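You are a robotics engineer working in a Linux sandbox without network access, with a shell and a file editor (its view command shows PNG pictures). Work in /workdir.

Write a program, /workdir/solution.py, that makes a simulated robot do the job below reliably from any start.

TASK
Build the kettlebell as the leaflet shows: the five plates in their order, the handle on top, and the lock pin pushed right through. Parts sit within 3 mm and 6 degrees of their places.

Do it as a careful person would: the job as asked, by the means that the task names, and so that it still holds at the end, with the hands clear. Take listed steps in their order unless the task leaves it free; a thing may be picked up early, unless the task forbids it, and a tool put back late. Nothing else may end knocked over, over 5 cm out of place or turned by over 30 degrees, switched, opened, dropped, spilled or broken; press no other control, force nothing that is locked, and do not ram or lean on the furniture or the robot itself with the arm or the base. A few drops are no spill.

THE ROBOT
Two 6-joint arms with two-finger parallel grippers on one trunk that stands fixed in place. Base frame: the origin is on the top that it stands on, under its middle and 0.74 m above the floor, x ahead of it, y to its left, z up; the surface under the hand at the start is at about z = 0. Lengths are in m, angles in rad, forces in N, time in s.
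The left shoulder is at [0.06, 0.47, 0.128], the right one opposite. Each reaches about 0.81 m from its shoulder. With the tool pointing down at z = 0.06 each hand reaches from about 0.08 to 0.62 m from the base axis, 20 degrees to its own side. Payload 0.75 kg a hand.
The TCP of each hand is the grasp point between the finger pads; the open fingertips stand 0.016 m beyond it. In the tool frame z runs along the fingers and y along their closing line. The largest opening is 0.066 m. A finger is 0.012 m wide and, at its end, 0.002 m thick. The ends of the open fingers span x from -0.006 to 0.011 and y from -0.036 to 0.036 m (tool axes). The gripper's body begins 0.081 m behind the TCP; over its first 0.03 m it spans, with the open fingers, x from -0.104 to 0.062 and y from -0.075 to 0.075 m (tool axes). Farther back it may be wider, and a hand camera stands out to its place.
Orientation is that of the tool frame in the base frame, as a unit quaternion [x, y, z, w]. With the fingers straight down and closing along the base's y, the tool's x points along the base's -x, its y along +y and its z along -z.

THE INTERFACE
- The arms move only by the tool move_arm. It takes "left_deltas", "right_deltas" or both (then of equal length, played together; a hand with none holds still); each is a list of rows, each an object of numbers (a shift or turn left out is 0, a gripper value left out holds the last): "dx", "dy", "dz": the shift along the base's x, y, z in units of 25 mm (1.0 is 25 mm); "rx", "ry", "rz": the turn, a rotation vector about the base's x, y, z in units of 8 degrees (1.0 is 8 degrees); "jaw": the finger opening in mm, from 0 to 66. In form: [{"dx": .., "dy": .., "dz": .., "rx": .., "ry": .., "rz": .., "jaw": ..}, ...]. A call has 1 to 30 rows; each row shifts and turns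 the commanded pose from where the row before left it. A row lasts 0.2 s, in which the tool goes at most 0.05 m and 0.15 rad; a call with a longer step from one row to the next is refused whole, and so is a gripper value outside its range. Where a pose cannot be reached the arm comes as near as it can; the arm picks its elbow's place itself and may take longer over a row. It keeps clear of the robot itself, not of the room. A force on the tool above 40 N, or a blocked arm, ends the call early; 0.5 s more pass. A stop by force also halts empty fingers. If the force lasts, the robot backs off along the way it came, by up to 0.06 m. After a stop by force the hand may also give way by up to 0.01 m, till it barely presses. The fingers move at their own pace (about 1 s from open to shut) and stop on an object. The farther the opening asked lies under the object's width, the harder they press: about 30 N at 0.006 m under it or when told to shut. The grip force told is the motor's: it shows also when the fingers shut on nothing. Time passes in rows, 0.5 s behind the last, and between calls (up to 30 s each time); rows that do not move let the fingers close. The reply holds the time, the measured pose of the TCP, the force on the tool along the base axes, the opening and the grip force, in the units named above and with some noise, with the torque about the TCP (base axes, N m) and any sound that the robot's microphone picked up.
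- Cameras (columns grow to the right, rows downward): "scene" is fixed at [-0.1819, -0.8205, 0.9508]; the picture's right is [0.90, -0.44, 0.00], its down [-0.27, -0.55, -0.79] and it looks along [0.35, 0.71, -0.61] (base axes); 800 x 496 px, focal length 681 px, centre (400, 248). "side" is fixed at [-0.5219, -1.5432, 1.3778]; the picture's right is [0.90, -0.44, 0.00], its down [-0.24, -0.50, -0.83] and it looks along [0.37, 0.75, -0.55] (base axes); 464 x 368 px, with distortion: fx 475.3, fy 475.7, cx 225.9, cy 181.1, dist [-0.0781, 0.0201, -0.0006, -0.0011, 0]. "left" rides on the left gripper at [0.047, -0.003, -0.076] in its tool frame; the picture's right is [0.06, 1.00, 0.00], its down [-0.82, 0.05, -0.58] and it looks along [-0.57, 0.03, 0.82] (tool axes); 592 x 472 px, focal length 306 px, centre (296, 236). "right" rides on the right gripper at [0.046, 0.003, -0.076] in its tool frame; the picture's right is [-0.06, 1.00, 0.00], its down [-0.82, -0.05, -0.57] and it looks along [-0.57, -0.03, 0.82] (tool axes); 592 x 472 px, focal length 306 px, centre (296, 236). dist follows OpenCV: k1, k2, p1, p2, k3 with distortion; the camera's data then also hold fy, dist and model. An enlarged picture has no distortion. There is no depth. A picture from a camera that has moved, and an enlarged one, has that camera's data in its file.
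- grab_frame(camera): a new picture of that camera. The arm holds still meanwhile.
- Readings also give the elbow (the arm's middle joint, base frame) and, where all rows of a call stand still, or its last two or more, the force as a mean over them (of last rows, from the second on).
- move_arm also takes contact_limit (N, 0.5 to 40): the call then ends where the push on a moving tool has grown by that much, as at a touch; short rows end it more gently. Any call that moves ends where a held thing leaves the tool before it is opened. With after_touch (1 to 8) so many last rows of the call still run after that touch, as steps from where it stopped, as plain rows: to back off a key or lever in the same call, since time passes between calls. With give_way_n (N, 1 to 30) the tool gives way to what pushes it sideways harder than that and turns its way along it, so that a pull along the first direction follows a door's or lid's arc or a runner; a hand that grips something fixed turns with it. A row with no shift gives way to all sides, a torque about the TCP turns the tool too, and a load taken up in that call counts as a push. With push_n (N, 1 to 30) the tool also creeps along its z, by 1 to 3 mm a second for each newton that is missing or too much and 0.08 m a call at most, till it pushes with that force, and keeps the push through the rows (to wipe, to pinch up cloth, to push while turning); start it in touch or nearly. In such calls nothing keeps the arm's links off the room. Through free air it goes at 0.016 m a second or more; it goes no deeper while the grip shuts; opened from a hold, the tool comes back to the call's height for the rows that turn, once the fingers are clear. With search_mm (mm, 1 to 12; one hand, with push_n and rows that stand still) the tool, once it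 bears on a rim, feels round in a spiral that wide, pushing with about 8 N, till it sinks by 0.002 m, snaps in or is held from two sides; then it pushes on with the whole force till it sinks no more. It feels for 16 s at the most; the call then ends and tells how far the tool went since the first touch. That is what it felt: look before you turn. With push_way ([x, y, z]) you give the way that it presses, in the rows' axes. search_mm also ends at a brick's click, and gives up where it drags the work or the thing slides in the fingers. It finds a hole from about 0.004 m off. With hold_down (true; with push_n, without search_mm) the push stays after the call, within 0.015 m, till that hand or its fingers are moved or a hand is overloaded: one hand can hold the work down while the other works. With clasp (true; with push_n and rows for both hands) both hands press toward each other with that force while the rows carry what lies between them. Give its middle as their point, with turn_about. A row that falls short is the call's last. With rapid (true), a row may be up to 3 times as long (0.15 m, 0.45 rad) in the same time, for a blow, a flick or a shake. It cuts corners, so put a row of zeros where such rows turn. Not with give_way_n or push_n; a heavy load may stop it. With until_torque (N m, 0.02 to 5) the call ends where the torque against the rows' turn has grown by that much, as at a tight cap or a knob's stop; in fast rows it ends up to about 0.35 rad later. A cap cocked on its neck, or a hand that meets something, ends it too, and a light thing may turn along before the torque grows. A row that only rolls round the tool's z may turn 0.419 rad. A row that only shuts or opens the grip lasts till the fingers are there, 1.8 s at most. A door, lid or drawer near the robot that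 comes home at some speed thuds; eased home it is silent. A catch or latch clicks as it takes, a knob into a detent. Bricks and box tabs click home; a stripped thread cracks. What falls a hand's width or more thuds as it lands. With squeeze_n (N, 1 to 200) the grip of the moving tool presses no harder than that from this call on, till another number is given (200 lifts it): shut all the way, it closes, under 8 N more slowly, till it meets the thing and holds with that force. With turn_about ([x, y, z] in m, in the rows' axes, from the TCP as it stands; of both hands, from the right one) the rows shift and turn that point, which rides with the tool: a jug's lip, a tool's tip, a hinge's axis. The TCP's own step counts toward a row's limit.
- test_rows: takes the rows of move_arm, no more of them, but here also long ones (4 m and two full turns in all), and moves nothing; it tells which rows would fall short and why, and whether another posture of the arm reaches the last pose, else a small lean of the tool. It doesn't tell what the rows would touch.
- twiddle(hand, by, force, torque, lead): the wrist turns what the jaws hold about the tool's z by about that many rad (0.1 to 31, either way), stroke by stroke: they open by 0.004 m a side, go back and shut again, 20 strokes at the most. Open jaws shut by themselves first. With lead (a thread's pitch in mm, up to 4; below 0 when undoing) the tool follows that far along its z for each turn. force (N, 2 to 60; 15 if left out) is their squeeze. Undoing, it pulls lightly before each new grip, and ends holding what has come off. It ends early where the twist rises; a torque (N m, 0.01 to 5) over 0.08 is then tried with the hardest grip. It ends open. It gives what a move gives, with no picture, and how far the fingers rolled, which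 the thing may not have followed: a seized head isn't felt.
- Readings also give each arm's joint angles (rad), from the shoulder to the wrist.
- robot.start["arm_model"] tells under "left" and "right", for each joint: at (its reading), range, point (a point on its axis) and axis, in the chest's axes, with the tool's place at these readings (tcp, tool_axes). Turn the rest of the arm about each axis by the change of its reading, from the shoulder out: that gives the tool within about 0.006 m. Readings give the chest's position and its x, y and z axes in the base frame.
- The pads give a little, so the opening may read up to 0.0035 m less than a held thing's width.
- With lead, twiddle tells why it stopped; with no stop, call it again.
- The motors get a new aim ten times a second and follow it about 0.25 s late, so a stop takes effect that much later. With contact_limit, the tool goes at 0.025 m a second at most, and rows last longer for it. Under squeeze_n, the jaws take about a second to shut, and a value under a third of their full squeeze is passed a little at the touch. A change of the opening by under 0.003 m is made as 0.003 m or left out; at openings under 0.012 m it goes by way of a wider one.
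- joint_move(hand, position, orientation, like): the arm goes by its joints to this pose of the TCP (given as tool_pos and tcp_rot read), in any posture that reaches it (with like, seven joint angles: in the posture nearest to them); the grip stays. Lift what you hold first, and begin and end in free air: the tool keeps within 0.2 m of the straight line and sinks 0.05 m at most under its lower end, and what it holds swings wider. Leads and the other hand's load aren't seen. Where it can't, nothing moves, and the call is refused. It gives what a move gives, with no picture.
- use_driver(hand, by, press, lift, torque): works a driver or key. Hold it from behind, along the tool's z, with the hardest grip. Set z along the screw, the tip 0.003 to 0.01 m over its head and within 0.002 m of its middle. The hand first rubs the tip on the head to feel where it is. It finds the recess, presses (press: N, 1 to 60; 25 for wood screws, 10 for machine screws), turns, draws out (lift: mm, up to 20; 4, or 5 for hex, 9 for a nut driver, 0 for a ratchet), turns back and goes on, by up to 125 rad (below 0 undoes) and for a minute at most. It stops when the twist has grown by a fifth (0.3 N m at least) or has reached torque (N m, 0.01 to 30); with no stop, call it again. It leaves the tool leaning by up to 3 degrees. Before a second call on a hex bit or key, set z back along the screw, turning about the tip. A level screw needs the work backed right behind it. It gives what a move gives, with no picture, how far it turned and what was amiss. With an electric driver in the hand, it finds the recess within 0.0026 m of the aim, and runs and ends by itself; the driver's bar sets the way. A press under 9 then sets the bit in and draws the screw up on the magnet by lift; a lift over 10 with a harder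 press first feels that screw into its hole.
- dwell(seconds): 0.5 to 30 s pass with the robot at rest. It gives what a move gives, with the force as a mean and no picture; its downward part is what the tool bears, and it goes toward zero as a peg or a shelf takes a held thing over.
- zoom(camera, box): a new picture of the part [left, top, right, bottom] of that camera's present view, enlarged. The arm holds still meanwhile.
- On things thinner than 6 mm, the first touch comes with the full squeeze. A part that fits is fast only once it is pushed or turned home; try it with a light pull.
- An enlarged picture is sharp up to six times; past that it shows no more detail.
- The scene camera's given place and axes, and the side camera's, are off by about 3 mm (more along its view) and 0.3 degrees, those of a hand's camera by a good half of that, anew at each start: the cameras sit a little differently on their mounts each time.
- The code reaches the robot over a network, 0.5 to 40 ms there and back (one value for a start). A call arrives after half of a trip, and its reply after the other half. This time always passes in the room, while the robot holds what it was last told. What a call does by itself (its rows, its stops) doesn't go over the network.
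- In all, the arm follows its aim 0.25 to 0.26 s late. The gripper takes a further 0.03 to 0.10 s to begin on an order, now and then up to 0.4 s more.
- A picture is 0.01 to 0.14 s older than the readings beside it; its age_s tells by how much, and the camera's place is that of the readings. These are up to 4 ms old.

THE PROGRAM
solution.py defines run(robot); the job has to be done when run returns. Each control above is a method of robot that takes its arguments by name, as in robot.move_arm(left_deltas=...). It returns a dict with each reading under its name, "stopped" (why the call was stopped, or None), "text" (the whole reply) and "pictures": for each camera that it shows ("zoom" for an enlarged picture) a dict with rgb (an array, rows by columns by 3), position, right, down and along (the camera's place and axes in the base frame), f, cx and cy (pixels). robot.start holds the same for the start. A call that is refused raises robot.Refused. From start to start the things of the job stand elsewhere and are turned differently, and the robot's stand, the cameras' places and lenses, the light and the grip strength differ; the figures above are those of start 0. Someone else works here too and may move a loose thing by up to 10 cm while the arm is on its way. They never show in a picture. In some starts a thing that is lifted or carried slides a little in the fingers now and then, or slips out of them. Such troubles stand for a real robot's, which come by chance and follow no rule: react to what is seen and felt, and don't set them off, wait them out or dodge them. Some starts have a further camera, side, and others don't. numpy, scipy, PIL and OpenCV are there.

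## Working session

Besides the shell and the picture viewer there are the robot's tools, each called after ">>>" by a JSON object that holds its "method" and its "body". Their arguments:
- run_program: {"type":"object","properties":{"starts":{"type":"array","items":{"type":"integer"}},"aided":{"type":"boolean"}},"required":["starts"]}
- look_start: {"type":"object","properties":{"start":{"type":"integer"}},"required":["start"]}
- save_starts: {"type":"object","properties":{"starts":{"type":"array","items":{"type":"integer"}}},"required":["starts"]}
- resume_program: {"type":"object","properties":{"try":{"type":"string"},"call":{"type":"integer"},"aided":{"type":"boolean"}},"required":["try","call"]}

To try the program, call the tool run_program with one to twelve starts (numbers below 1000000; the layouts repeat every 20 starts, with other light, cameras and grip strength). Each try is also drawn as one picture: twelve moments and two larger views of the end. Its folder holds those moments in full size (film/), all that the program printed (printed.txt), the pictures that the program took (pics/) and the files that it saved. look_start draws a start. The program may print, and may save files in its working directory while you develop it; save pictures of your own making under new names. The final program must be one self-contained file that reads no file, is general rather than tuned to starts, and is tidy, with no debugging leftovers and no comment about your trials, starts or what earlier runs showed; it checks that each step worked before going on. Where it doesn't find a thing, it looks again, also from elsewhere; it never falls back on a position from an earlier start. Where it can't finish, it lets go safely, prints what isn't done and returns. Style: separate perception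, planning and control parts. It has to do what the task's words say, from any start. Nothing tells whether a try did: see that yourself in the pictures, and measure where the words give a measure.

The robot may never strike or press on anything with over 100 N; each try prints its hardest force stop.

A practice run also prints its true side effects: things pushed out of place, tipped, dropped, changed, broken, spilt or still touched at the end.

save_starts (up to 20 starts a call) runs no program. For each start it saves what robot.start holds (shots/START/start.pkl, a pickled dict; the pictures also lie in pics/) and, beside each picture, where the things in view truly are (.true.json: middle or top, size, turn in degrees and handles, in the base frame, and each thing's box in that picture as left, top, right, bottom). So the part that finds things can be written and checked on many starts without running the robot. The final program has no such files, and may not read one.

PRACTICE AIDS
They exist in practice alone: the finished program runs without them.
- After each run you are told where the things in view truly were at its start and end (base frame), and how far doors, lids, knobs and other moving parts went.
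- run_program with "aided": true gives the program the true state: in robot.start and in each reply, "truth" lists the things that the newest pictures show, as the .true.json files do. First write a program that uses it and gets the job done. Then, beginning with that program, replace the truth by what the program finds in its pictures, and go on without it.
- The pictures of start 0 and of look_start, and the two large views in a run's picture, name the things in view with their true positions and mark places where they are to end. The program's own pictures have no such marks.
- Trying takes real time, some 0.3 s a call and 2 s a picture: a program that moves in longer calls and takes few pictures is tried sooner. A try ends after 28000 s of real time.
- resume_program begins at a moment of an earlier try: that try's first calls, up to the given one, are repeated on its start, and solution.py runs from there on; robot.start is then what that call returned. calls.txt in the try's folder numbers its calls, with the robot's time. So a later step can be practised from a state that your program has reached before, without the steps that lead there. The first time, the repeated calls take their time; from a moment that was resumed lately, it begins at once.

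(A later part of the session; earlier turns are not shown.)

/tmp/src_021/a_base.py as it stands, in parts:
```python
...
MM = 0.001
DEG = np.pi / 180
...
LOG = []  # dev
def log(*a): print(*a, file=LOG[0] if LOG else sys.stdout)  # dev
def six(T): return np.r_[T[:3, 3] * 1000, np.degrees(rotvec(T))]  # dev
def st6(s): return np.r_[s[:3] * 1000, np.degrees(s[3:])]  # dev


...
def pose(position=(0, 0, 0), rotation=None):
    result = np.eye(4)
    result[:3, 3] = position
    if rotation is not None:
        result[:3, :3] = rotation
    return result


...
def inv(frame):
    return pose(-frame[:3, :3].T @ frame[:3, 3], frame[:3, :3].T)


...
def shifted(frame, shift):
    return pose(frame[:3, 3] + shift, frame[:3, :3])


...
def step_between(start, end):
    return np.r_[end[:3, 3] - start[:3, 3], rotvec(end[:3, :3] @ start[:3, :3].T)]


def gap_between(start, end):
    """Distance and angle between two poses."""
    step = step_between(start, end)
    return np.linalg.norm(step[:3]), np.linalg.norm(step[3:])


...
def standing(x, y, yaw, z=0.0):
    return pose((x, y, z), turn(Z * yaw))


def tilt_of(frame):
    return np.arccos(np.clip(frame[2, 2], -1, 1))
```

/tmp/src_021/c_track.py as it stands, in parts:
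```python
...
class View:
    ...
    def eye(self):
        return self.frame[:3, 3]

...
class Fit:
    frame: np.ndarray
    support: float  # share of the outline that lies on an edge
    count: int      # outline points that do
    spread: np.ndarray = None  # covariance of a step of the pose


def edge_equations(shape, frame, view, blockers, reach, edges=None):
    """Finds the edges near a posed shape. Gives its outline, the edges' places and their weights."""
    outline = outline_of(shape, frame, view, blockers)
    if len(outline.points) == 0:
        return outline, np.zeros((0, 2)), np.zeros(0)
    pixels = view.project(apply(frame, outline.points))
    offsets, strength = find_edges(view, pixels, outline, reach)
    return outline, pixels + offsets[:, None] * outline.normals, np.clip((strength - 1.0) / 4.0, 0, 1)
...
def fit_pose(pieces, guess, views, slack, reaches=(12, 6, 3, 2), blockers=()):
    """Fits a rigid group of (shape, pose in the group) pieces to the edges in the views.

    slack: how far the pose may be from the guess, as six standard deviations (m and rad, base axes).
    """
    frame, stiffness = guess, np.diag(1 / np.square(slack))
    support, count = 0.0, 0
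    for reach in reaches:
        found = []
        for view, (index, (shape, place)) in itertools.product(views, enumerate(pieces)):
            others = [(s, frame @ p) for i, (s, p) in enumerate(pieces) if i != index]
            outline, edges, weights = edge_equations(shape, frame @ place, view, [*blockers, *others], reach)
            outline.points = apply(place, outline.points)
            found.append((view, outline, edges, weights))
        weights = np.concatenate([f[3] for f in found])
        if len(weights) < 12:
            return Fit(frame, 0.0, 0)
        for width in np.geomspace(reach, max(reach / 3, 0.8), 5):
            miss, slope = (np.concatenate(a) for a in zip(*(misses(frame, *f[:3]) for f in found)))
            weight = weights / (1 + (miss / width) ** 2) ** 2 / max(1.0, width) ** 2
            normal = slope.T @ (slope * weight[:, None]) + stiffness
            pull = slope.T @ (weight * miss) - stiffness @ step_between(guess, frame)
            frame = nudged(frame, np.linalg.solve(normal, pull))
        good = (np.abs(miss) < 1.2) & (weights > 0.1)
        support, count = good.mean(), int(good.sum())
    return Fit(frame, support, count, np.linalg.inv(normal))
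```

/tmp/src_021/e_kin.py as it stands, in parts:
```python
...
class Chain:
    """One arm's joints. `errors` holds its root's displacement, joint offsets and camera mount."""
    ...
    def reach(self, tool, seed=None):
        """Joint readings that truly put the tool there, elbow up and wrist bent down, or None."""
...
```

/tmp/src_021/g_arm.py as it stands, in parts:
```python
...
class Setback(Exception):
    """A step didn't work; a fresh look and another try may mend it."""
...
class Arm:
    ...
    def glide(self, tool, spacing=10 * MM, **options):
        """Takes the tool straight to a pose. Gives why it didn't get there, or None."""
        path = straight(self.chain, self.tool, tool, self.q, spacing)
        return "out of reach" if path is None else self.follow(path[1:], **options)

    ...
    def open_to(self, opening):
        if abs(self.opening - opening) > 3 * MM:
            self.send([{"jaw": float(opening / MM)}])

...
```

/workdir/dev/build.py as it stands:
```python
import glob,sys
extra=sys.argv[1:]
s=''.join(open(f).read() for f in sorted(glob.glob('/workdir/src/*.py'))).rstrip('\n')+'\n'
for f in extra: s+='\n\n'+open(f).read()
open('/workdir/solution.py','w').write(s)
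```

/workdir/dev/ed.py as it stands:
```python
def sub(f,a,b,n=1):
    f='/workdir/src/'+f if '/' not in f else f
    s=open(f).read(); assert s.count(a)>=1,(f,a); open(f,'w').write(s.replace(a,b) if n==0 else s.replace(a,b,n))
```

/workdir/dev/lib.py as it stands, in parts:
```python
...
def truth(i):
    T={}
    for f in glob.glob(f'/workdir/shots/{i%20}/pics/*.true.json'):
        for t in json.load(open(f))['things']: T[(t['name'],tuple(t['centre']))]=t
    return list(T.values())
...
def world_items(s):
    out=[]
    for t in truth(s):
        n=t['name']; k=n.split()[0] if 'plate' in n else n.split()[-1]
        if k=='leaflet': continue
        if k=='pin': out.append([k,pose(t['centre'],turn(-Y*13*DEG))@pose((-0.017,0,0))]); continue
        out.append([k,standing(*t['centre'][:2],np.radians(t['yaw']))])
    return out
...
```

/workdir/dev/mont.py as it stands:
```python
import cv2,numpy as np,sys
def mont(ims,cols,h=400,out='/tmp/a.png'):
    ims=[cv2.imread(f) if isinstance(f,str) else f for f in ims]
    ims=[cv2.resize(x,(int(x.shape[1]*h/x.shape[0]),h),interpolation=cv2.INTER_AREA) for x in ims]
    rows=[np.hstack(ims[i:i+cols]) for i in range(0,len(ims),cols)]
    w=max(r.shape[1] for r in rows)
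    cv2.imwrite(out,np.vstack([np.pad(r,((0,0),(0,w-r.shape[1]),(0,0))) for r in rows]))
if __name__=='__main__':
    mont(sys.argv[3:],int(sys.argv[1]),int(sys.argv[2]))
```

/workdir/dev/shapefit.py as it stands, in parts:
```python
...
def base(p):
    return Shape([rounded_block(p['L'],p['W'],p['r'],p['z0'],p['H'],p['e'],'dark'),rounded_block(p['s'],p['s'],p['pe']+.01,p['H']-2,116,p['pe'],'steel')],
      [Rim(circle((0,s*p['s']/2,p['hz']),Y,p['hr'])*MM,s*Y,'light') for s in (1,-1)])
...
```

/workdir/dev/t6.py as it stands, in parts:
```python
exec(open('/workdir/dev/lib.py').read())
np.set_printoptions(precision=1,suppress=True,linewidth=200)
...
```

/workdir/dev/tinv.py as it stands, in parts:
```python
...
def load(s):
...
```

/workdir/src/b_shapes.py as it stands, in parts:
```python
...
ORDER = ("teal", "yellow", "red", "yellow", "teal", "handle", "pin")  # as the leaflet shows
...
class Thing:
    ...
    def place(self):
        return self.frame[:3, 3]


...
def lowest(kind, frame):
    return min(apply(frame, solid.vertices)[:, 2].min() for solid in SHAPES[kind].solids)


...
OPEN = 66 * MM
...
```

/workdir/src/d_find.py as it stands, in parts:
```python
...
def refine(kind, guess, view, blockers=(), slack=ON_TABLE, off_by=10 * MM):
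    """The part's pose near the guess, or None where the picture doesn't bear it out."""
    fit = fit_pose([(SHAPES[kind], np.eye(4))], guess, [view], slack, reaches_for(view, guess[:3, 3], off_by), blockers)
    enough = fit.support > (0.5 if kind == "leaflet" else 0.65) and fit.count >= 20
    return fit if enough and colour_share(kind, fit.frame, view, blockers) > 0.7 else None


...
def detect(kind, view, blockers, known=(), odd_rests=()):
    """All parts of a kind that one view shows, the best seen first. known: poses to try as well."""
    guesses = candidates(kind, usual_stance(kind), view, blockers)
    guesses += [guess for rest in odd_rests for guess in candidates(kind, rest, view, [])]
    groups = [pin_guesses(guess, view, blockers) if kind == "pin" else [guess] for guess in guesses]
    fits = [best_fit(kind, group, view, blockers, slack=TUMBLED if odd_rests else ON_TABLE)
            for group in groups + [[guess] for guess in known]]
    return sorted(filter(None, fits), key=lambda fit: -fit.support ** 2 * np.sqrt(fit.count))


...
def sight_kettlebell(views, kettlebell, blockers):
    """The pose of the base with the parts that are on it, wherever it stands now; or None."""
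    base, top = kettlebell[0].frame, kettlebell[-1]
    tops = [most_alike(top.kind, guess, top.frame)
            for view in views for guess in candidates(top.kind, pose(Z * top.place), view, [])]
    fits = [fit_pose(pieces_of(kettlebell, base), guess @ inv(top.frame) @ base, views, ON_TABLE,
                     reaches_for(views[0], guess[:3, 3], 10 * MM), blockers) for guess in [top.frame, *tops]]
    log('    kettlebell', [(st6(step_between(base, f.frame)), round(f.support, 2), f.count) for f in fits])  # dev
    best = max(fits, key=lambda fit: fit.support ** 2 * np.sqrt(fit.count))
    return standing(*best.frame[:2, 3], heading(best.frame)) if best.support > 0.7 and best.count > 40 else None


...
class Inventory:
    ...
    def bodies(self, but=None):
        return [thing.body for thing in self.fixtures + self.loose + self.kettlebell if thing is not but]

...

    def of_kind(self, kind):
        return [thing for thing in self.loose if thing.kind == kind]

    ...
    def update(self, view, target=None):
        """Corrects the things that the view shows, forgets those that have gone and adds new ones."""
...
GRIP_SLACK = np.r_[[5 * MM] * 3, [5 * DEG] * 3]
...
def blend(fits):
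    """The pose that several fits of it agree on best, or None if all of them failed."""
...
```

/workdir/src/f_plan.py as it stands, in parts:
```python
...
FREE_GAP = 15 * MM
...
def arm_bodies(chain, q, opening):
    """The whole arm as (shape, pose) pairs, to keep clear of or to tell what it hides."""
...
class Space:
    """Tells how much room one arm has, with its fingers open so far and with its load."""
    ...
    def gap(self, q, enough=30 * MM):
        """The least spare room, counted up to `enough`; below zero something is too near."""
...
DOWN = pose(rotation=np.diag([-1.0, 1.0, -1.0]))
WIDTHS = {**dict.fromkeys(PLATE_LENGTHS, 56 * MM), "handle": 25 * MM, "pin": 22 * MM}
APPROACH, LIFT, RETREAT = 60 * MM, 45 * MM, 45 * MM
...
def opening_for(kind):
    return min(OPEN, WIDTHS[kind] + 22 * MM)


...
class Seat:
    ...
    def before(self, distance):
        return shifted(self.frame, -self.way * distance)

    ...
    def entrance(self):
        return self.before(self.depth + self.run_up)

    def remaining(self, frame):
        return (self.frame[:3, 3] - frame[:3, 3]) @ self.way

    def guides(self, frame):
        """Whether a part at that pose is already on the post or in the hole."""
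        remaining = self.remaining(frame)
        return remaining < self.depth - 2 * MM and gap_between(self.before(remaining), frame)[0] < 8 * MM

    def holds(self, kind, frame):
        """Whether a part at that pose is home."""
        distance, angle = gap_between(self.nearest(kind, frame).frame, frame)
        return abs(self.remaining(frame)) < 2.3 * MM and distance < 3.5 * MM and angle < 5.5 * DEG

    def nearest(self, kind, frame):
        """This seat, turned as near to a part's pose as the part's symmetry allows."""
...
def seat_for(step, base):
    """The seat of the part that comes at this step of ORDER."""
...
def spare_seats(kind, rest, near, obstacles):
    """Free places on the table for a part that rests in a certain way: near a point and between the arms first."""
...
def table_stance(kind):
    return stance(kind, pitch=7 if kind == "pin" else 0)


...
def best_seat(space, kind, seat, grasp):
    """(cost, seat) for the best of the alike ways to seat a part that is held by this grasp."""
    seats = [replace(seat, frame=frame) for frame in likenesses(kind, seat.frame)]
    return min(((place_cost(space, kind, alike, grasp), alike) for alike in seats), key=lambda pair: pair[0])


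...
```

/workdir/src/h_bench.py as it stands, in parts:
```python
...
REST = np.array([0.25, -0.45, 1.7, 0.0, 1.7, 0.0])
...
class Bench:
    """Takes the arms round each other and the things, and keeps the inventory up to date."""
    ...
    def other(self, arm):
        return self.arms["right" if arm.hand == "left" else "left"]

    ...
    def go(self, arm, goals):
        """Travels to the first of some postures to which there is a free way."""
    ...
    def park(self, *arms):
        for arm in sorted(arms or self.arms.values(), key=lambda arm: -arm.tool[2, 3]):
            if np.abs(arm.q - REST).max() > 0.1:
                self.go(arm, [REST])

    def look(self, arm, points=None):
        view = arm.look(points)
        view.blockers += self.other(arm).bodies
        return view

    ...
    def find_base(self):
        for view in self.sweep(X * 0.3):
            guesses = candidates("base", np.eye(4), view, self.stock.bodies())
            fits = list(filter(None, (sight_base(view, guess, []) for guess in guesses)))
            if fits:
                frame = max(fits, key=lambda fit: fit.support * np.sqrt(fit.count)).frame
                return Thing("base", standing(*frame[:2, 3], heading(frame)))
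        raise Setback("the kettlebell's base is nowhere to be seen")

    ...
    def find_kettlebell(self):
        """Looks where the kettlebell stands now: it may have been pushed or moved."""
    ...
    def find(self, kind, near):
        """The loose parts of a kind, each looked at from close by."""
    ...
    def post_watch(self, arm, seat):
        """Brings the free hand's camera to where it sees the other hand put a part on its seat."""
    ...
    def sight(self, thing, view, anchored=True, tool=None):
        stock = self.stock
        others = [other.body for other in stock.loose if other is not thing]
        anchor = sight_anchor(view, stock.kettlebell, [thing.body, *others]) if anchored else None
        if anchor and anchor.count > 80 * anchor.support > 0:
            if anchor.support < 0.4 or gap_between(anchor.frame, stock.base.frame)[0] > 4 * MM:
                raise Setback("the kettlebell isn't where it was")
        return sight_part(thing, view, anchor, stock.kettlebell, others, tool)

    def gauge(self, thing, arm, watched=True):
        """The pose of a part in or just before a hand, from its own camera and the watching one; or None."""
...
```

```bash
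cd /workdir && cat > src/i_job.py <<'EOF'


# ----------------------------------------------------------------------------------------------
# Control: the job
# ----------------------------------------------------------------------------------------------

TRIES_PER_PART, MOVES_PER_TRY = 12, 5
# For each look on the way to a grasp: by how much the part may be off, and the distances to go on to.
CLOSING_IN = (((12 * MM, 12 * DEG), (45 * MM, 28 * MM)), ((12 * MM, 12 * DEG), (14 * MM, 5 * MM, 0)),
              ((4 * MM, 8 * DEG), ()))
SIDE_STEPS = np.array([(0, 0), (0, 0), (0, 0), (1.2, 0), (-1.2, 0), (0, 1.2), (0, -1.2)]) * MM
CATCH_FORCE, HOME_FORCE = 7, 20  # N: a part has met something; the pin is pushed home


class Builder:
    """Puts the parts on, one after the other."""

    def __init__(self, robot):
        self.bench = Bench(robot)
        self.stock = self.bench.stock
        self.mishaps = (Setback, robot.Refused, np.linalg.LinAlgError)
        self.worker, self.last_seen = None, X * 0.3

    @property
    def kind(self):
        return ORDER[len(self.stock.built)]

    @property
    def seat(self):
        return seat_for(len(self.stock.built), self.stock.base.frame)

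    def build(self):
        self.persist(self.bench.take_bearings, self.clear_hands)
        for step in range(len(ORDER)):
            log('STEP', step, ORDER[step])  # dev
            self.persist(functools.partial(self.add_part, step), self.recover)
        self.persist(self.bench.park, self.clear_hands)

    def persist(self, action, remedy):
        for attempt in range(TRIES_PER_PART):
            try:
                if attempt:
                    remedy()
                return action()
            except self.mishaps as mishap:
                print(f"Setback: {mishap}.")
                log(f"SETBACK: {mishap}.")  # dev
                reason = str(mishap)
        raise Setback(reason)

    def add_part(self, step):
        for _ in range(MOVES_PER_TRY):
            if len(self.stock.built) == step:
                self.carry_out(self.plan(self.bench.find(self.kind, self.last_seen)))
        if len(self.stock.built) == step:
            raise Setback(f"the {self.kind} part doesn't get within reach of its seat")

    def plan(self, things):
        """The best move for one of some alike parts. One that has fallen onto something comes first."""
        bench = self.bench
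        parked = {hand: arm_bodies(bench.other(arm).chain, REST, OPEN) for hand, arm in bench.arms.items()}
        strays = [thing for thing in things if thing.place[2] > 4 * MM]
        for choice in (strays, [thing for thing in things if thing not in strays]):
            for planner in (plan_transfer, plan_relay, plan_drag):
                plans = [planner(bench.chains, {hand: self.stock.bodies(thing) + parked[hand] for hand in parked},
                                 thing, self.seat) for thing in choice]
                if any(plans):
                    return min(filter(None, plans), key=lambda plan: plan.cost)
        for thing in things:
            thing.doubt = np.inf
        raise Setback(f"no hand can take the {self.kind} part as it lies")

    def carry_out(self, plan):
        log('  plan', plan.hand, round(plan.cost, 2), 'source', six(plan.source), 'grasp', six(plan.grasp), 'seat', plan.seat and six(plan.seat.frame), 'pull', plan.pull)  # dev
        arm = self.worker = self.bench.arms[plan.hand]
        source = self.close_in(arm, plan)
        if source is None:
            return
        self.grip(arm, plan.thing, source)
        if plan.pull is not None:
            arm.glide(shifted(arm.tool, plan.pull), 5 * MM, touching=True)
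            self.release(arm)
        elif self.seat.guides(source):
            self.fit(arm, self.seat.nearest(self.kind, source))
        else:
            arm.glide(shifted(arm.tool, Z * LIFT))
            self.gauge_load(arm, watched=False)
            if plan.seat.depth > 0:
                self.fit(arm, self.carry(arm, [self.seat]))
            else:
                self.set_down(arm, [plan.seat])

    def close_in(self, arm, plan):
        """Brings the open fingers round a part, looking at each stage. Gives its pose; None calls for a new plan."""
        bench, thing, source = self.bench, plan.thing, plan.source

        def tool(back):
            return source @ plan.grasp @ pose(-Z * back)

        thing.doubt = np.inf
        bench.park(bench.other(arm))
        arm.open_to(opening_for(thing.kind))
        bench.go(arm, [arm.chain.reach(tool(APPROACH))])
        for tolerance, stages in CLOSING_IN:
            fit = refine(thing.kind, source, bench.look(arm), self.stock.bodies(thing), 2 * GRIP_SLACK, 8 * MM)
            log('    hover', fit and (st6(step_between(source, fit.frame)), round(fit.support, 2), fit.count))  # dev
            if fit is None:
                raise Setback(f"the {thing.kind} part isn't where it was")
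            if np.any(np.array(gap_between(fit.frame, source)) > tolerance):
                arm.glide(tool(APPROACH))
                thing.frame, thing.doubt = fit.frame, 0.0
                return None
            source = fit.frame
            for back in stages:
                if arm.glide(tool(back), 5 * MM, contact_limit=25) and back > 5 * MM:
                    raise Setback(f"the {arm.hand} hand met something on its way to the {thing.kind} part")
                log('    down', round(back * 1000), st6(step_between(tool(back), arm.tool)), arm.force)  # dev
        if (inv(tool(0)) @ arm.tool)[2, 3] < -1.5 * MM:
            arm.glide(tool(0), contact_limit=15)
        return source

    def grip(self, arm, thing, source):
        arm.grip()
        log('    grip', arm.opening, arm.force)  # dev
        if not -5 * MM < arm.opening - WIDTHS[thing.kind] < 3 * MM:
            raise Setback(f"the {arm.hand} hand didn't get hold of the {thing.kind} part")
        self.stock.loose.remove(thing)
        arm.load = Thing(thing.kind, inv(arm.tool) @ source)

    def gauge_load(self, arm, watched):
        """Corrects the load's pose in the hand by sight. Tells if it showed."""
        frame = self.bench.gauge(arm.held, arm, watched)
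        log('    gauge', None if frame is None else st6(step_between(arm.held.frame, frame)))  # dev
        if frame is not None:
            arm.load.frame = inv(arm.tool) @ frame
        return frame is not None

    def carry(self, arm, seats):
        """Brings the load to the entrance of the first of some seats that this grasp serves for."""
        kind, bench = arm.load.kind, self.bench
        space = Space(arm.chain, self.stock.bodies() + bench.other(arm).bodies, opening_for(kind))
        for seat in seats:
            cost, seat = best_seat(space, kind, seat, inv(arm.load.frame))
            if np.isfinite(cost):
                bench.go(arm, [arm.chain.reach(seat.entrance @ inv(arm.load.frame))])
                return seat
        raise Setback(f"the {kind} part can't be put down as it is held")

    def fit(self, arm, seat):
        """Puts the load on its seat, lets go and checks that it sits there."""
        self.bench.post_watch(arm, seat)
        self.insert(arm, seat)
        thing = self.release(arm)
        if not self.accept(thing, self.bench.gauge(thing, arm)):
            raise Setback(f"the {thing.kind} part doesn't sit right")

    def accept(self, thing, frame):
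        """Enters a loose part as built if the pose in which it was seen is home. Tells if it is."""
        if frame is None:
            return False
        thing.frame, thing.doubt = frame, 0.0
        log('  SEATED', thing.kind, st6(step_between(self.seat.nearest(thing.kind, frame).frame, frame)))  # dev
        if not self.seat.holds(thing.kind, frame):
            return False
        self.stock.build_in(thing)
        return True

    def insert(self, arm, seat):
        """Lines the load up by sight and slides it home; where it catches, draws back and tries again."""
        sideways = np.array([axis for axis in seat.frame[:3, :3].T if abs(axis @ seat.way) < 0.5])
        for side_step in SIDE_STEPS:
            if not self.gauge_load(arm, watched=True):
                raise Setback(f"the {arm.load.kind} part doesn't show in the hand")
            if self.slide(arm, replace(seat, frame=shifted(seat.frame, side_step @ sideways))):
                return
            self.withdraw(arm, seat)
        raise Setback(f"the {arm.load.kind} part doesn't go on")

    def withdraw(self, arm, seat):
        back = seat.remaining(seat.entrance) - seat.remaining(arm.held.frame)
        arm.glide(shifted(arm.tool, -seat.way * back), 4 * MM)

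    def slide(self, arm, seat):
        """Moves the load along the seat's way in short steps till something resists. Tells if it is home."""
        aim, free = seat.remaining(arm.held.frame), []
        while aim > -12 * MM:
            clear = aim - seat.depth
            aim -= 4 * MM if clear > -14 * MM or aim < 14 * MM else 10 * MM
            stopped = arm.glide(seat.before(aim) @ inv(arm.load.frame), 3 * MM, touching=clear < 6 * MM)
            if 4 * MM < clear <= 8 * MM:
                self.gauge_load(arm, watched=seat.depth > 0)
            resistance = -arm.force @ seat.way
            log('    in', round(aim * 1000), round((aim - seat.depth) * 1000), st6(step_between(seat.before(aim), arm.held.frame)), arm.force, arm.opening)  # dev
            limit = HOME_FORCE if seat.way[2] > -0.5 and aim < 20 * MM else CATCH_FORCE
            if stopped or (len(free) >= 2 and clear < 4 * MM and resistance > np.median(free[-4:]) + limit):
                break
            free.append(resistance)
        return seat.remaining(arm.held.frame) < 2.5 * MM

    def release(self, arm):
        """Eases off, opens the fingers and draws them back. Gives the part, entered as a loose one."""
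        arm.glide(arm.tool, touching=True)
        thing, arm.load = replace(arm.held, doubt=np.inf), None
        self.stock.loose.append(thing)
        self.last_seen = thing.place
        arm.open_to(opening_for(thing.kind))
        arm.glide(arm.tool @ pose(-Z * RETREAT), 5 * MM)
        return thing

    def set_down(self, arm, seats):
        self.slide(arm, self.carry(arm, seats))
        self.release(arm)

    def put_aside(self, arm):
        """Sets the load down on a free place: as it should lie or, failing that, as it is held."""
        self.gauge_load(arm, watched=False)
        held = arm.held
        as_held = pose(rotation=held.frame[:3, :3])
        rests = (table_stance(held.kind), shifted(as_held, -Z * lowest(held.kind, as_held)))
        spares = [spare_seats(held.kind, rest, held.place, self.stock.bodies()) for rest in rests]
        self.set_down(arm, (seat for seats in spares for seat in itertools.islice(seats, 150)))

    def back_off(self):
        """Draws both hands, and what they hold, away from everything."""
        for arm in self.bench.arms.values():
            if arm.load is None:
                arm.open_to(min(OPEN, arm.opening + 22 * MM))
                if self.bench.space(arm).gap(arm.q) < FREE_GAP:
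                    arm.glide(arm.tool @ pose(-Z * RETREAT), 5 * MM)
            elif self.seat.guides(arm.held.frame):
                self.withdraw(arm, self.seat)
        self.bench.park()

    def clear_hands(self):
        self.back_off()
        for arm in self.bench.arms.values():
            if arm.load is not None:
                self.put_aside(arm)
        self.bench.park()

    def recover(self):
        """Empties the hands and looks afresh at the kettlebell, and for the part: it may have fallen, even home."""
        bench, stock, kind = self.bench, self.stock, self.kind
        if self.worker:
            self.last_seen, self.worker = self.worker.tool[:3, 3], None
        self.back_off()
        views, seat = bench.find_kettlebell(), self.seat
        stock.tumbled, stock.hideouts = kind, [seat.before(up) for up in np.arange(0, seat.depth + 5 * MM, 10 * MM)]
        if any(arm.load for arm in bench.arms.values()):
            return self.clear_hands()
        for view in views:
            stock.update(view)
        log('  recover', six(stock.base.frame), [(six(t.frame), np.round(t.doubt * 1000)) for t in stock.of_kind(kind)])  # dev
        thing = next((thing for thing in stock.of_kind(kind) if seat.guides(thing.frame)), None)
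        if thing:
            self.accept(thing, blend([bench.sight(thing, view) for view in views]))


def run(robot):
    LOG.append(open('out.txt', 'w', buffering=1))  # dev
    builder = Builder(robot)
    try:
        builder.build()
        print("The kettlebell is built.")
    except Setback as setback:
        missing = ", ".join(ORDER[len(builder.stock.built):]) or "none"
        print(f"Not done: {setback}. Parts still missing: {missing}.")
        try:
            builder.persist(builder.clear_hands, builder.back_off)
        except Setback as further:
            print(f"The hands aren't clear: {further}.")
EOF
cat > /tmp/e.py <<'EOF'
import sys; sys.path.insert(0,'/workdir/dev')
from ed import sub
sub('d_find.py','''    def of_kind(self, kind):''','''    def build_in(self, thing):
        self.loose.remove(thing)
        self.built.append(thing)
        self.tumbled, self.hideouts = None, []

    def of_kind(self, kind):''')
sub('c_track.py','''    frame: np.ndarray
    support: float  # share of the outline that lies on an edge
    count: int      # outline points that do
    spread: np.ndarray = None  # covariance of a step of the pose
''','''    frame: np.ndarray
    total: int  # points of the outline that are in view
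    count: int  # those of them that lie on an edge
    spread: np.ndarray = None  # covariance of a step of the pose

    @property
    def support(self):
        return self.count / max(self.total, 1)

    @property
    def merit(self):
        return self.support ** 2 * np.sqrt(self.count)
''')
sub('c_track.py','''    support, count = 0.0, 0
''','')
sub('c_track.py','return Fit(frame, 0.0, 0)','return Fit(frame, 0, 0)')
sub('c_track.py','''        good = (np.abs(miss) < 1.2) & (weights > 0.1)
        support, count = good.mean(), int(good.sum())
    return Fit(frame, support, count, np.linalg.inv(normal))''','''    on_edge = (np.abs(miss) < 1.2) & (weights > 0.1)
    return Fit(frame, len(on_edge), int(on_edge.sum()), np.linalg.inv(normal))''')
sub('d_find.py','key=lambda fit: -fit.support ** 2 * np.sqrt(fit.count))','key=lambda fit: -fit.merit)')
sub('d_find.py','key=lambda fit: fit.support ** 2 * np.sqrt(fit.count))','key=lambda fit: fit.merit)')
sub('h_bench.py','key=lambda fit: fit.support * np.sqrt(fit.count))','key=lambda fit: fit.merit)')
sub('h_bench.py','if anchor and anchor.count > 80 * anchor.support > 0:','if anchor and anchor.total > 80:')
EOF
python3 /tmp/e.py; grep -h "sight" runs/021_start*/out.txt | grep anchor | cut -c1-110 | awk '{print $2,$4,$5,$6,$7,$8,$9,$10}' | sort -k2,2n | head -30
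```

```text
handle 0.00 0 [0. 0. 0. 0. 0.
handle 0.00 0 [0. 0. 0. 0. 0.
handle 0.00 0 [0. 0. 0. 0. 0.
handle 0.00 0 [0. 0. 0. 0. 0.
handle 0.00 0 [0. 0. 0. 0. 0.
handle 0.00 0 [0. 0. 0. 0. 0.
handle 0.00 0 [0. 0. 0. 0. 0.
pin 0.00 0 [0. 0. 0. 0. 0.
pin 0.00 0 [0. 0. 0. 0. 0.
pin 0.00 0 [0. 0. 0. 0. 0.
red 0.00 0 [0. 0. 0. 0. 0.
red 0.00 0 [0. 0. 0. 0. 0.
red 0.00 0 [0. 0. 0. 0. 0.
red 0.00 0 [0. 0. 0. 0. 0.
red 0.00 0 [0. 0. 0. 0. 0.
red 0.00 0 [0. 0. 0. 0. 0.
red 0.00 0 [0. 0. 0. 0. 0.
teal 0.00 0 [0. 0. 0. 0. 0.
teal 0.00 0 [0. 0. 0. 0. 0.
teal 0.00 0 [0. 0. 0. 0. 0.
teal 0.00 0 [0. 0. 0. 0. 0.
teal 0.00 0 [0. 0. 0. 0. 0.
teal 0.00 0 [0. 0. 0. 0. 0.
teal 0.00 0 [0. 0. 0. 0. 0.
teal 0.00 0 [0. 0. 0. 0. 0.
teal 0.00 0 [0. 0. 0. 0. 0.
teal 0.00 0 [0. 0. 0. 0. 0.
teal 0.00 0 [0. 0. 0. 0. 0.
teal 0.00 0 [0. 0. 0. 0. 0.
teal 0.00 0 [0. 0. 0. 0. 0.
```

```bash
cd /workdir && python3 - <<'EOF'
import re,glob,numpy as np
rows=[]
for f in glob.glob('runs/02[01]_start*/out.txt'):
    for l in open(f):
        m=re.search(r'sight (\w+) anchor ([\d.]+) (\d+) \[(.*?)\]',l)
        if m and int(m[3])>0:
            v=np.array(m[4].split(),float); rows.append((float(m[2]),int(m[3]),np.linalg.norm(v[:3]),np.linalg.norm(v[3:]),m[1],f[5:16]))
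print(len(rows))
print('low support');[print(r) for r in sorted(rows)[:12]]
print('far');[print(r) for r in sorted(rows,key=lambda r:-r[2])[:12]]
EOF
cat > dev/tplan.py <<'EOF'
exec(open('/workdir/dev/lib.py').read())
import time
def layout(s):
    W=[Thing(k,T) for k,T in world_items(s)]
    W+=[Thing('leaflet',standing(*t['centre'][:2],np.radians(t['yaw']+90))@pose((-.096,0,0))) for t in truth(s) if t['name']=='leaflet']
    return W
def desc(p,chains):
    c=chains[p.hand]; q=c.reach(p.source@p.grasp)
    if p.pull is not None: return f'DRAG {p.hand[0]} {p.cost:.2f} {p.pull*1000} grasp {six(p.grasp)} e{q[2]/DEG:.0f}'
    q2=c.reach(p.seat.entrance@p.grasp)
    return ('' if p.seat.depth else f'RELAY{p.seat.frame[:2,3]} ')+f'{p.hand[0]} {p.cost:.2f} t{tilt_of(p.seat.frame@p.grasp@DOWN)/DEG:.0f} e{q[2]/DEG:.0f}/{q2[2]/DEG:.0f}'
def setup(s):
    st=pickle.load(open(f'shots/{s}/start.pkl','rb')); W=layout(s)
    chains={h:Chain(st['arm_model'][h],pose(st['chest position'])) for h in('left','right')}
    base=[t for t in W if t.kind=='base'][0]
    fix=[Thing('trunk',np.eye(4))]+[Thing('pedestal',pose((.06,y,0))) for y in(.47,-.47)]+[Thing('cradle',pose(t.place*(1,1,0))) for t in W if t.kind=='pin']
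    return W,chains,base,fix
def plan_for(things,W,fix,chains,seat):
    for planner in (plan_transfer,plan_relay,plan_drag):
        c=[]
        for t in things:
            ob=[o.body for o in W+fix if o is not t]
            obs={h:ob+arm_bodies(chains['left' if h=='right' else 'right'],REST,OPEN) for h in chains}
            c.append(planner(chains,obs,t,seat))
        if any(c): return min(filter(None,c),key=lambda p:p.cost)
if __name__=='__main__':
  for s in map(int,sys.argv[1:]):
    W,chains,base,fix=setup(s)
    line=f'{s} {base.place[:2]}'; t0=time.time()
    for step,k in enumerate(ORDER):
        seat=seat_for(step,base.frame)
        for move in range(4):
            things=[t for t in W if t.kind==k and t.place[2]<.02]
            t1=time.time(); p=plan_for(things,W,fix,chains,seat)
            if p is None: line+=f' | {k} NONE {things[0].place[:2]}'; things[0].frame=seat.frame; break
            line+=f' | {k[:2]} '+desc(p,chains)+(' %.0fs'%(time.time()-t1) if time.time()-t1>4 else '')
            p.thing.frame=p.seat.frame if p.pull is None else shifted(p.thing.frame,p.pull)
            if p.pull is None and p.seat.depth>0: break
    print(line,'%.0fs'%(time.time()-t0),flush=True)
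EOF
export OMP_NUM_THREADS=1; (python3 dev/tplan.py 4 0 11 > /tmp/p0.txt 2>&1 & python3 dev/tplan.py 15 14 7 > /tmp/p1.txt 2>&1; wait); cat /tmp/p0.txt /tmp/p1.txt
```

```text
108
low support
(0.43, 10, np.float64(0.9110433579144299), np.float64(0.1), 'pin', '021_start2/')
(0.48, 13, np.float64(2.803569153775237), np.float64(0.14142135623730953), 'handle', '021_start2/')
(0.5, 8, np.float64(0.806225774829855), np.float64(0.0), 'yellow', '021_start2/')
(0.62, 24, np.float64(0.7348469228349533), np.float64(0.14142135623730953), 'red', '021_start17')
(0.64, 9, np.float64(0.5744562646538028), np.float64(0.1), 'red', '021_start2/')
(0.64, 200, np.float64(2.3790754506740637), np.float64(0.43588989435406733), 'pin', '021_start6/')
(0.65, 197, np.float64(1.7), np.float64(0.17320508075688776), 'pin', '021_start17')
(0.67, 211, np.float64(0.8660254037844386), np.float64(0.5196152422706632), 'pin', '021_start6/')
(0.68, 202, np.float64(2.406241883103193), np.float64(0.37416573867739417), 'pin', '021_start17')
(0.73, 44, np.float64(1.6031219541881396), np.float64(0.223606797749979), 'pin', '021_start2/')
(0.76, 31, np.float64(1.7204650534085255), np.float64(0.17320508075688776), 'pin', '021_start2/')
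(0.79, 19, np.float64(0.6708203932499369), np.float64(0.1), 'teal', '021_start6/')
far
(0.48, 13, np.float64(2.803569153775237), np.float64(0.14142135623730953), 'handle', '021_start2/')
(0.68, 202, np.float64(2.406241883103193), np.float64(0.37416573867739417), 'pin', '021_start17')
(0.64, 200, np.float64(2.3790754506740637), np.float64(0.43588989435406733), 'pin', '021_start6/')
(0.92, 181, np.float64(2.3790754506740637), np.float64(0.5385164807134504), 'pin', '021_start2/')
(0.87, 59, np.float64(2.1908902300206643), np.float64(0.3), 'pin', '021_start17')
(0.81, 42, np.float64(1.969771560359221), np.float64(0.24494897427831783), 'pin', '021_start2/')
(0.93, 136, np.float64(1.969771560359221), np.float64(0.58309518948453), 'pin', '021_start2/')
(1.0, 22, np.float64(1.7291616465790582), np.float64(0.14142135623730953), 'teal', '021_start6/')
(0.76, 31, np.float64(1.7204650534085255), np.float64(0.17320508075688776), 'pin', '021_start2/')
(0.65, 197, np.float64(1.7), np.float64(0.17320508075688776), 'pin', '021_start17')
(0.73, 44, np.float64(1.6031219541881396), np.float64(0.223606797749979), 'pin', '021_start2/')
(1.0, 180, np.float64(1.5165750888103102), np.float64(0.14142135623730953), 'teal', '021_start2/')
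4 [0.35 0.13] | te l 0.41 t8 e158/86 | ye l 0.35 t0 e130/80 | re l 0.34 t0 e102/80 | ye DRAG l 1.16 [ 0. 70.  0.] grasp [ -2.59   0.    20.14   0.   165.     0.  ] e53 28s | ye l 0.52 t16 e76/92 | te l 0.41 t8 e66/86 | ha r 1.40 t48 e86/50 | pi r 0.48 t48 e136/68 35s
0 [0.35 0.13] | te l 0.38 t8 e85/86 | ye l 0.35 t0 e147/80 | re l 0.34 t0 e96/80 | ye RELAY[0.26 0.  ] r 0.73 t0 e83/70 12s | ye l 0.35 t0 e73/80 | te l 0.35 t0 e116/80 | ha r 1.47 t48 e93/49 | pi r 0.48 t48 e136/68 20s
11 [0.35 0.13] | te l 0.38 t8 e87/86 | ye l 0.34 t0 e116/80 | re l 0.34 t0 e84/80 | ye RELAY[0.23 0.  ] r 0.72 t0 e80/74 13s | ye l 0.35 t0 e77/80 | te l 0.35 t0 e133/80 | ha r 2.38 t62 e59/49 | pi r 0.48 t48 e136/68 20s
15 [ 0.35 -0.02] | te r 0.43 t8 e132/57 | ye r 0.43 t8 e107/57 | re DRAG r 1.60 [-35.    60.62   0.  ] grasp [ -5.    -2.1   22.5    2.1  149.82   7.85] e54 24s | re l 0.97 t24 e69/65 | ye l 0.58 t24 e87/65 | te l 0.53 t16 e103/54 | ha r 0.46 t25 e93/63 | pi r 0.56 t30 e161/87 32s
14 [0.35 0.13] | te l 0.39 t8 e130/86 | ye l 0.35 t0 e146/80 | re l 0.36 t8 e83/86 | ye RELAY[0.14 0.  ] r 0.94 t16 e71/91 11s | ye l 0.35 t0 e85/80 | te RELAY[0.2 0. ] r 0.71 t0 e94/77 10s | te l 0.35 t0 e80/80 | ha l 0.47 t25 e69/64 | pi r 0.48 t48 e136/68 28s
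7 [0.2  0.08] | te l 0.40 t8 e141/96 | ye l 0.34 t0 e123/88 | re l 0.35 t0 e139/88 | ye r 0.57 t24 e93/69 | te r 0.52 t16 e139/57 | ha r 0.57 t30 e110/59 | pi r 1.06 t12 e146/46 9s
```

```bash
cd /workdir && cat > /tmp/e.py <<'EOF'
import sys; sys.path.insert(0,'/workdir/dev')
from ed import sub
sub('h_bench.py','''        if anchor and anchor.total > 80:
            if anchor.support < 0.4 or gap_between(anchor.frame, stock.base.frame)[0] > 4 * MM:
                raise Setback("the kettlebell isn't where it was")
''','''        if anchor and anchor.total > 120 and anchor.support < 0.35:
            raise Setback("the kettlebell isn't where it was")
''')
EOF
python3 /tmp/e.py; python3 dev/build.py; python3 -c "import solution"
```

```text
(no output)
```

>>> {"method": "run_program", "body": {"starts": [4,15,0,7]}}

```text
start 4: the program ran to its end; ended at 1039 s after 489 calls; force stops 0; side effects: none; picture: runs/023_start4/film.png
truly, at the start (base frame, m): teal weight plate middle [0.203, 0.376, 0.007], turned 179.0 degrees; yellow weight plate middle [0.457, 0.007, 0.007], turned -29.0 degrees; red weight plate middle [0.463, 0.363, 0.007], turned -111.0 degrees; yellow weight plate middle [0.325, 0.345, 0.007], turned -101.0 degrees; teal weight plate middle [0.211, -0.062, 0.007], turned -112.0 degrees; kettlebell handle middle [0.438, -0.121, 0.06], turned 178.0 degrees; lock pin middle [0.332, -0.2, 0.021], turned -90.0 degrees; kettlebell base middle [0.346, 0.13, 0.058], turned -90.0 degrees
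truly, at the end (base frame, m): teal weight plate middle [0.347, 0.129, 0.029], turned 90.0 degrees; yellow weight plate middle [0.347, 0.13, 0.068], turned -90.0 degrees; red weight plate middle [0.347, 0.129, 0.055], turned -90.0 degrees; yellow weight plate middle [0.347, 0.129, 0.042], turned 90.0 degrees; teal weight plate middle [0.346, 0.13, 0.081], turned -90.0 degrees; kettlebell handle middle [0.346, 0.13, 0.147], turned -93.0 degrees; lock pin middle [0.335, 0.131, 0.101], turned -92.0 degrees; kettlebell base middle [0.346, 0.13, 0.058], turned -90.0 degrees
Setback: the yellow part isn't where it was.
Setback: the yellow part isn't where it was.
Setback: the handle part doesn't sit right.
The kettlebell is built.

start 15: the program ran to its end; ended at 957 s after 452 calls; force stops 0; side effects: none; picture: runs/023_start15/film.png
truly, at the start (base frame, m): teal weight plate middle [0.198, 0.129, 0.007], turned -106.0 degrees; yellow weight plate middle [0.347, -0.211, 0.007], turned -64.0 degrees; red weight plate middle [0.486, 0.043, 0.007], turned -145.0 degrees; yellow weight plate middle [0.333, 0.144, 0.007], turned -111.0 degrees; teal weight plate middle [0.22, -0.256, 0.007], turned -68.0 degrees; kettlebell handle middle [0.481, -0.182, 0.06], turned -105.0 degrees; lock pin middle [0.332, -0.35, 0.021], turned -90.0 degrees; kettlebell base middle [0.346, -0.02, 0.058], turned -90.0 degrees; leaflet middle [0.696, 0.104, 0.133], turned -91.0 degrees
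truly, at the end (base frame, m): teal weight plate middle [0.346, -0.02, 0.081], turned 90.0 degrees; yellow weight plate middle [0.346, -0.02, 0.042], turned 90.0 degrees; red weight plate middle [0.346, -0.021, 0.055], turned 90.0 degrees; yellow weight plate middle [0.347, -0.02, 0.068], turned 91.0 degrees; teal weight plate middle [0.347, -0.02, 0.029], turned 90.0 degrees; kettlebell handle middle [0.346, -0.019, 0.147], turned -91.0 degrees; lock pin middle [0.335, -0.019, 0.101], turned -92.0 degrees
Setback: the red part isn't where it was.
The kettlebell is built.

start 0: the program ran to its end; ended at 3595 s after 1075 calls; force stops 0; side effects: none; picture: runs/023_start0/film.png
truly, at the start (base frame, m): teal weight plate middle [0.207, 0.142, 0.007], turned -44.0 degrees; yellow weight plate middle [0.327, -0.07, 0.007], turned -118.0 degrees; red weight plate middle [0.49, 0.383, 0.007], turned -165.0 degrees; yellow weight plate middle [0.229, 0.35, 0.007], turned 178.0 degrees; teal weight plate middle [0.165, 0.0, 0.007], turned 24.0 degrees; kettlebell handle middle [0.477, -0.054, 0.06], turned -100.0 degrees; lock pin middle [0.332, -0.2, 0.021], turned -90.0 degrees; kettlebell base middle [0.346, 0.13, 0.058], turned -90.0 degrees; leaflet middle [0.694, 0.149, 0.133], turned -89.0 degrees
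truly, at the end (base frame, m): teal weight plate middle [0.347, 0.13, 0.081], turned -90.0 degrees; yellow weight plate middle [0.347, 0.13, 0.068], turned -90.0 degrees; red weight plate middle [0.347, 0.13, 0.055], turned 90.0 degrees; yellow weight plate middle [0.347, 0.13, 0.042], turned 90.0 degrees; teal weight plate middle [0.347, 0.13, 0.029], turned 90.0 degrees; kettlebell handle middle [0.346, 0.13, 0.147], turned -93.0 degrees; lock pin middle [0.335, 0.13, 0.101], turned -91.0 degrees; kettlebell base middle [0.346, 0.13, 0.058], turned -90.0 degrees
Setback: the yellow part isn't where it was.
Setback: the pin part doesn't sit right.
Setback: the kettlebell is nowhere to be seen.
Setback: the kettlebell is nowhere to be seen.
Setback: the kettlebell is nowhere to be seen.
Setback: the kettlebell is nowhere to be seen.
Setback: the kettlebell is nowhere to be seen.
Setback: the kettlebell is nowhere to be seen.
Setback: the kettlebell is nowhere to be seen.
Setback: the kettlebell is nowhere to be seen.
Setback: the kettlebell is nowhere to be seen.
Setback: the kettlebell is nowhere to be seen.
Setback: the kettlebell is nowhere to be seen.
Not done: the kettlebell is nowhere to be seen. Parts still missing: pin.

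start 7: the program ran to its end; ended at 3597 s after 1074 calls; force stops 0; side effects: none; picture: runs/023_start7/film.png
truly, at the start (base frame, m): teal weight plate middle [0.057, 0.202, 0.007], turned 96.0 degrees; yellow weight plate middle [0.21, -0.118, 0.007], turned 104.0 degrees; red weight plate middle [0.283, 0.36, 0.007], turned 159.0 degrees; yellow weight plate middle [0.257, 0.21, 0.007], turned -14.0 degrees; teal weight plate middle [0.021, -0.165, 0.007], turned 87.0 degrees; kettlebell handle middle [0.38, -0.166, 0.06], turned -101.0 degrees; lock pin middle [0.182, -0.25, 0.021], turned -90.0 degrees; kettlebell base middle [0.196, 0.08, 0.058], turned -90.0 degrees; leaflet middle [0.51, 0.22, 0.133], turned -80.0 degrees
truly, at the end (base frame, m): teal weight plate middle [0.195, 0.08, 0.029], turned 90.0 degrees; yellow weight plate middle [0.196, 0.08, 0.068], turned -90.0 degrees; red weight plate middle [0.195, 0.08, 0.055], turned 90.0 degrees; yellow weight plate middle [0.195, 0.08, 0.042], turned -90.0 degrees; teal weight plate middle [0.195, 0.08, 0.081], turned 90.0 degrees; kettlebell handle middle [0.196, 0.081, 0.147], turned -90.0 degrees; lock pin middle [0.331, -0.015, 0.011], turned -135.0 degrees; leaflet middle [0.51, 0.22, 0.133], turned -80.0 degrees
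Setback: the yellow part isn't where it was.
Setback: the yellow part slipped out of the left hand.
Setback: the red part slipped out of the left hand.
Setback: the handle part slipped out of the right hand.
Setback: the pin part doesn't sit right.
Setback: the pin part doesn't get within reach of its seat.
Setback: the pin part isn't where it was.
Setback: the kettlebell is nowhere to be seen.
Setback: the pin part isn't where it was.
Setback: the pin part doesn't sit right.
Setback: the pin part doesn't show in the hand.
Setback: the kettlebell is nowhere to be seen.
Setback: the kettlebell is nowhere to be seen.
Setback: the kettlebell is nowhere to be seen.
Setback: the kettlebell is nowhere to be seen.
Setback: the kettlebell is nowhere to be seen.
Not done: the kettlebell is nowhere to be seen. Parts still missing: pin.
```

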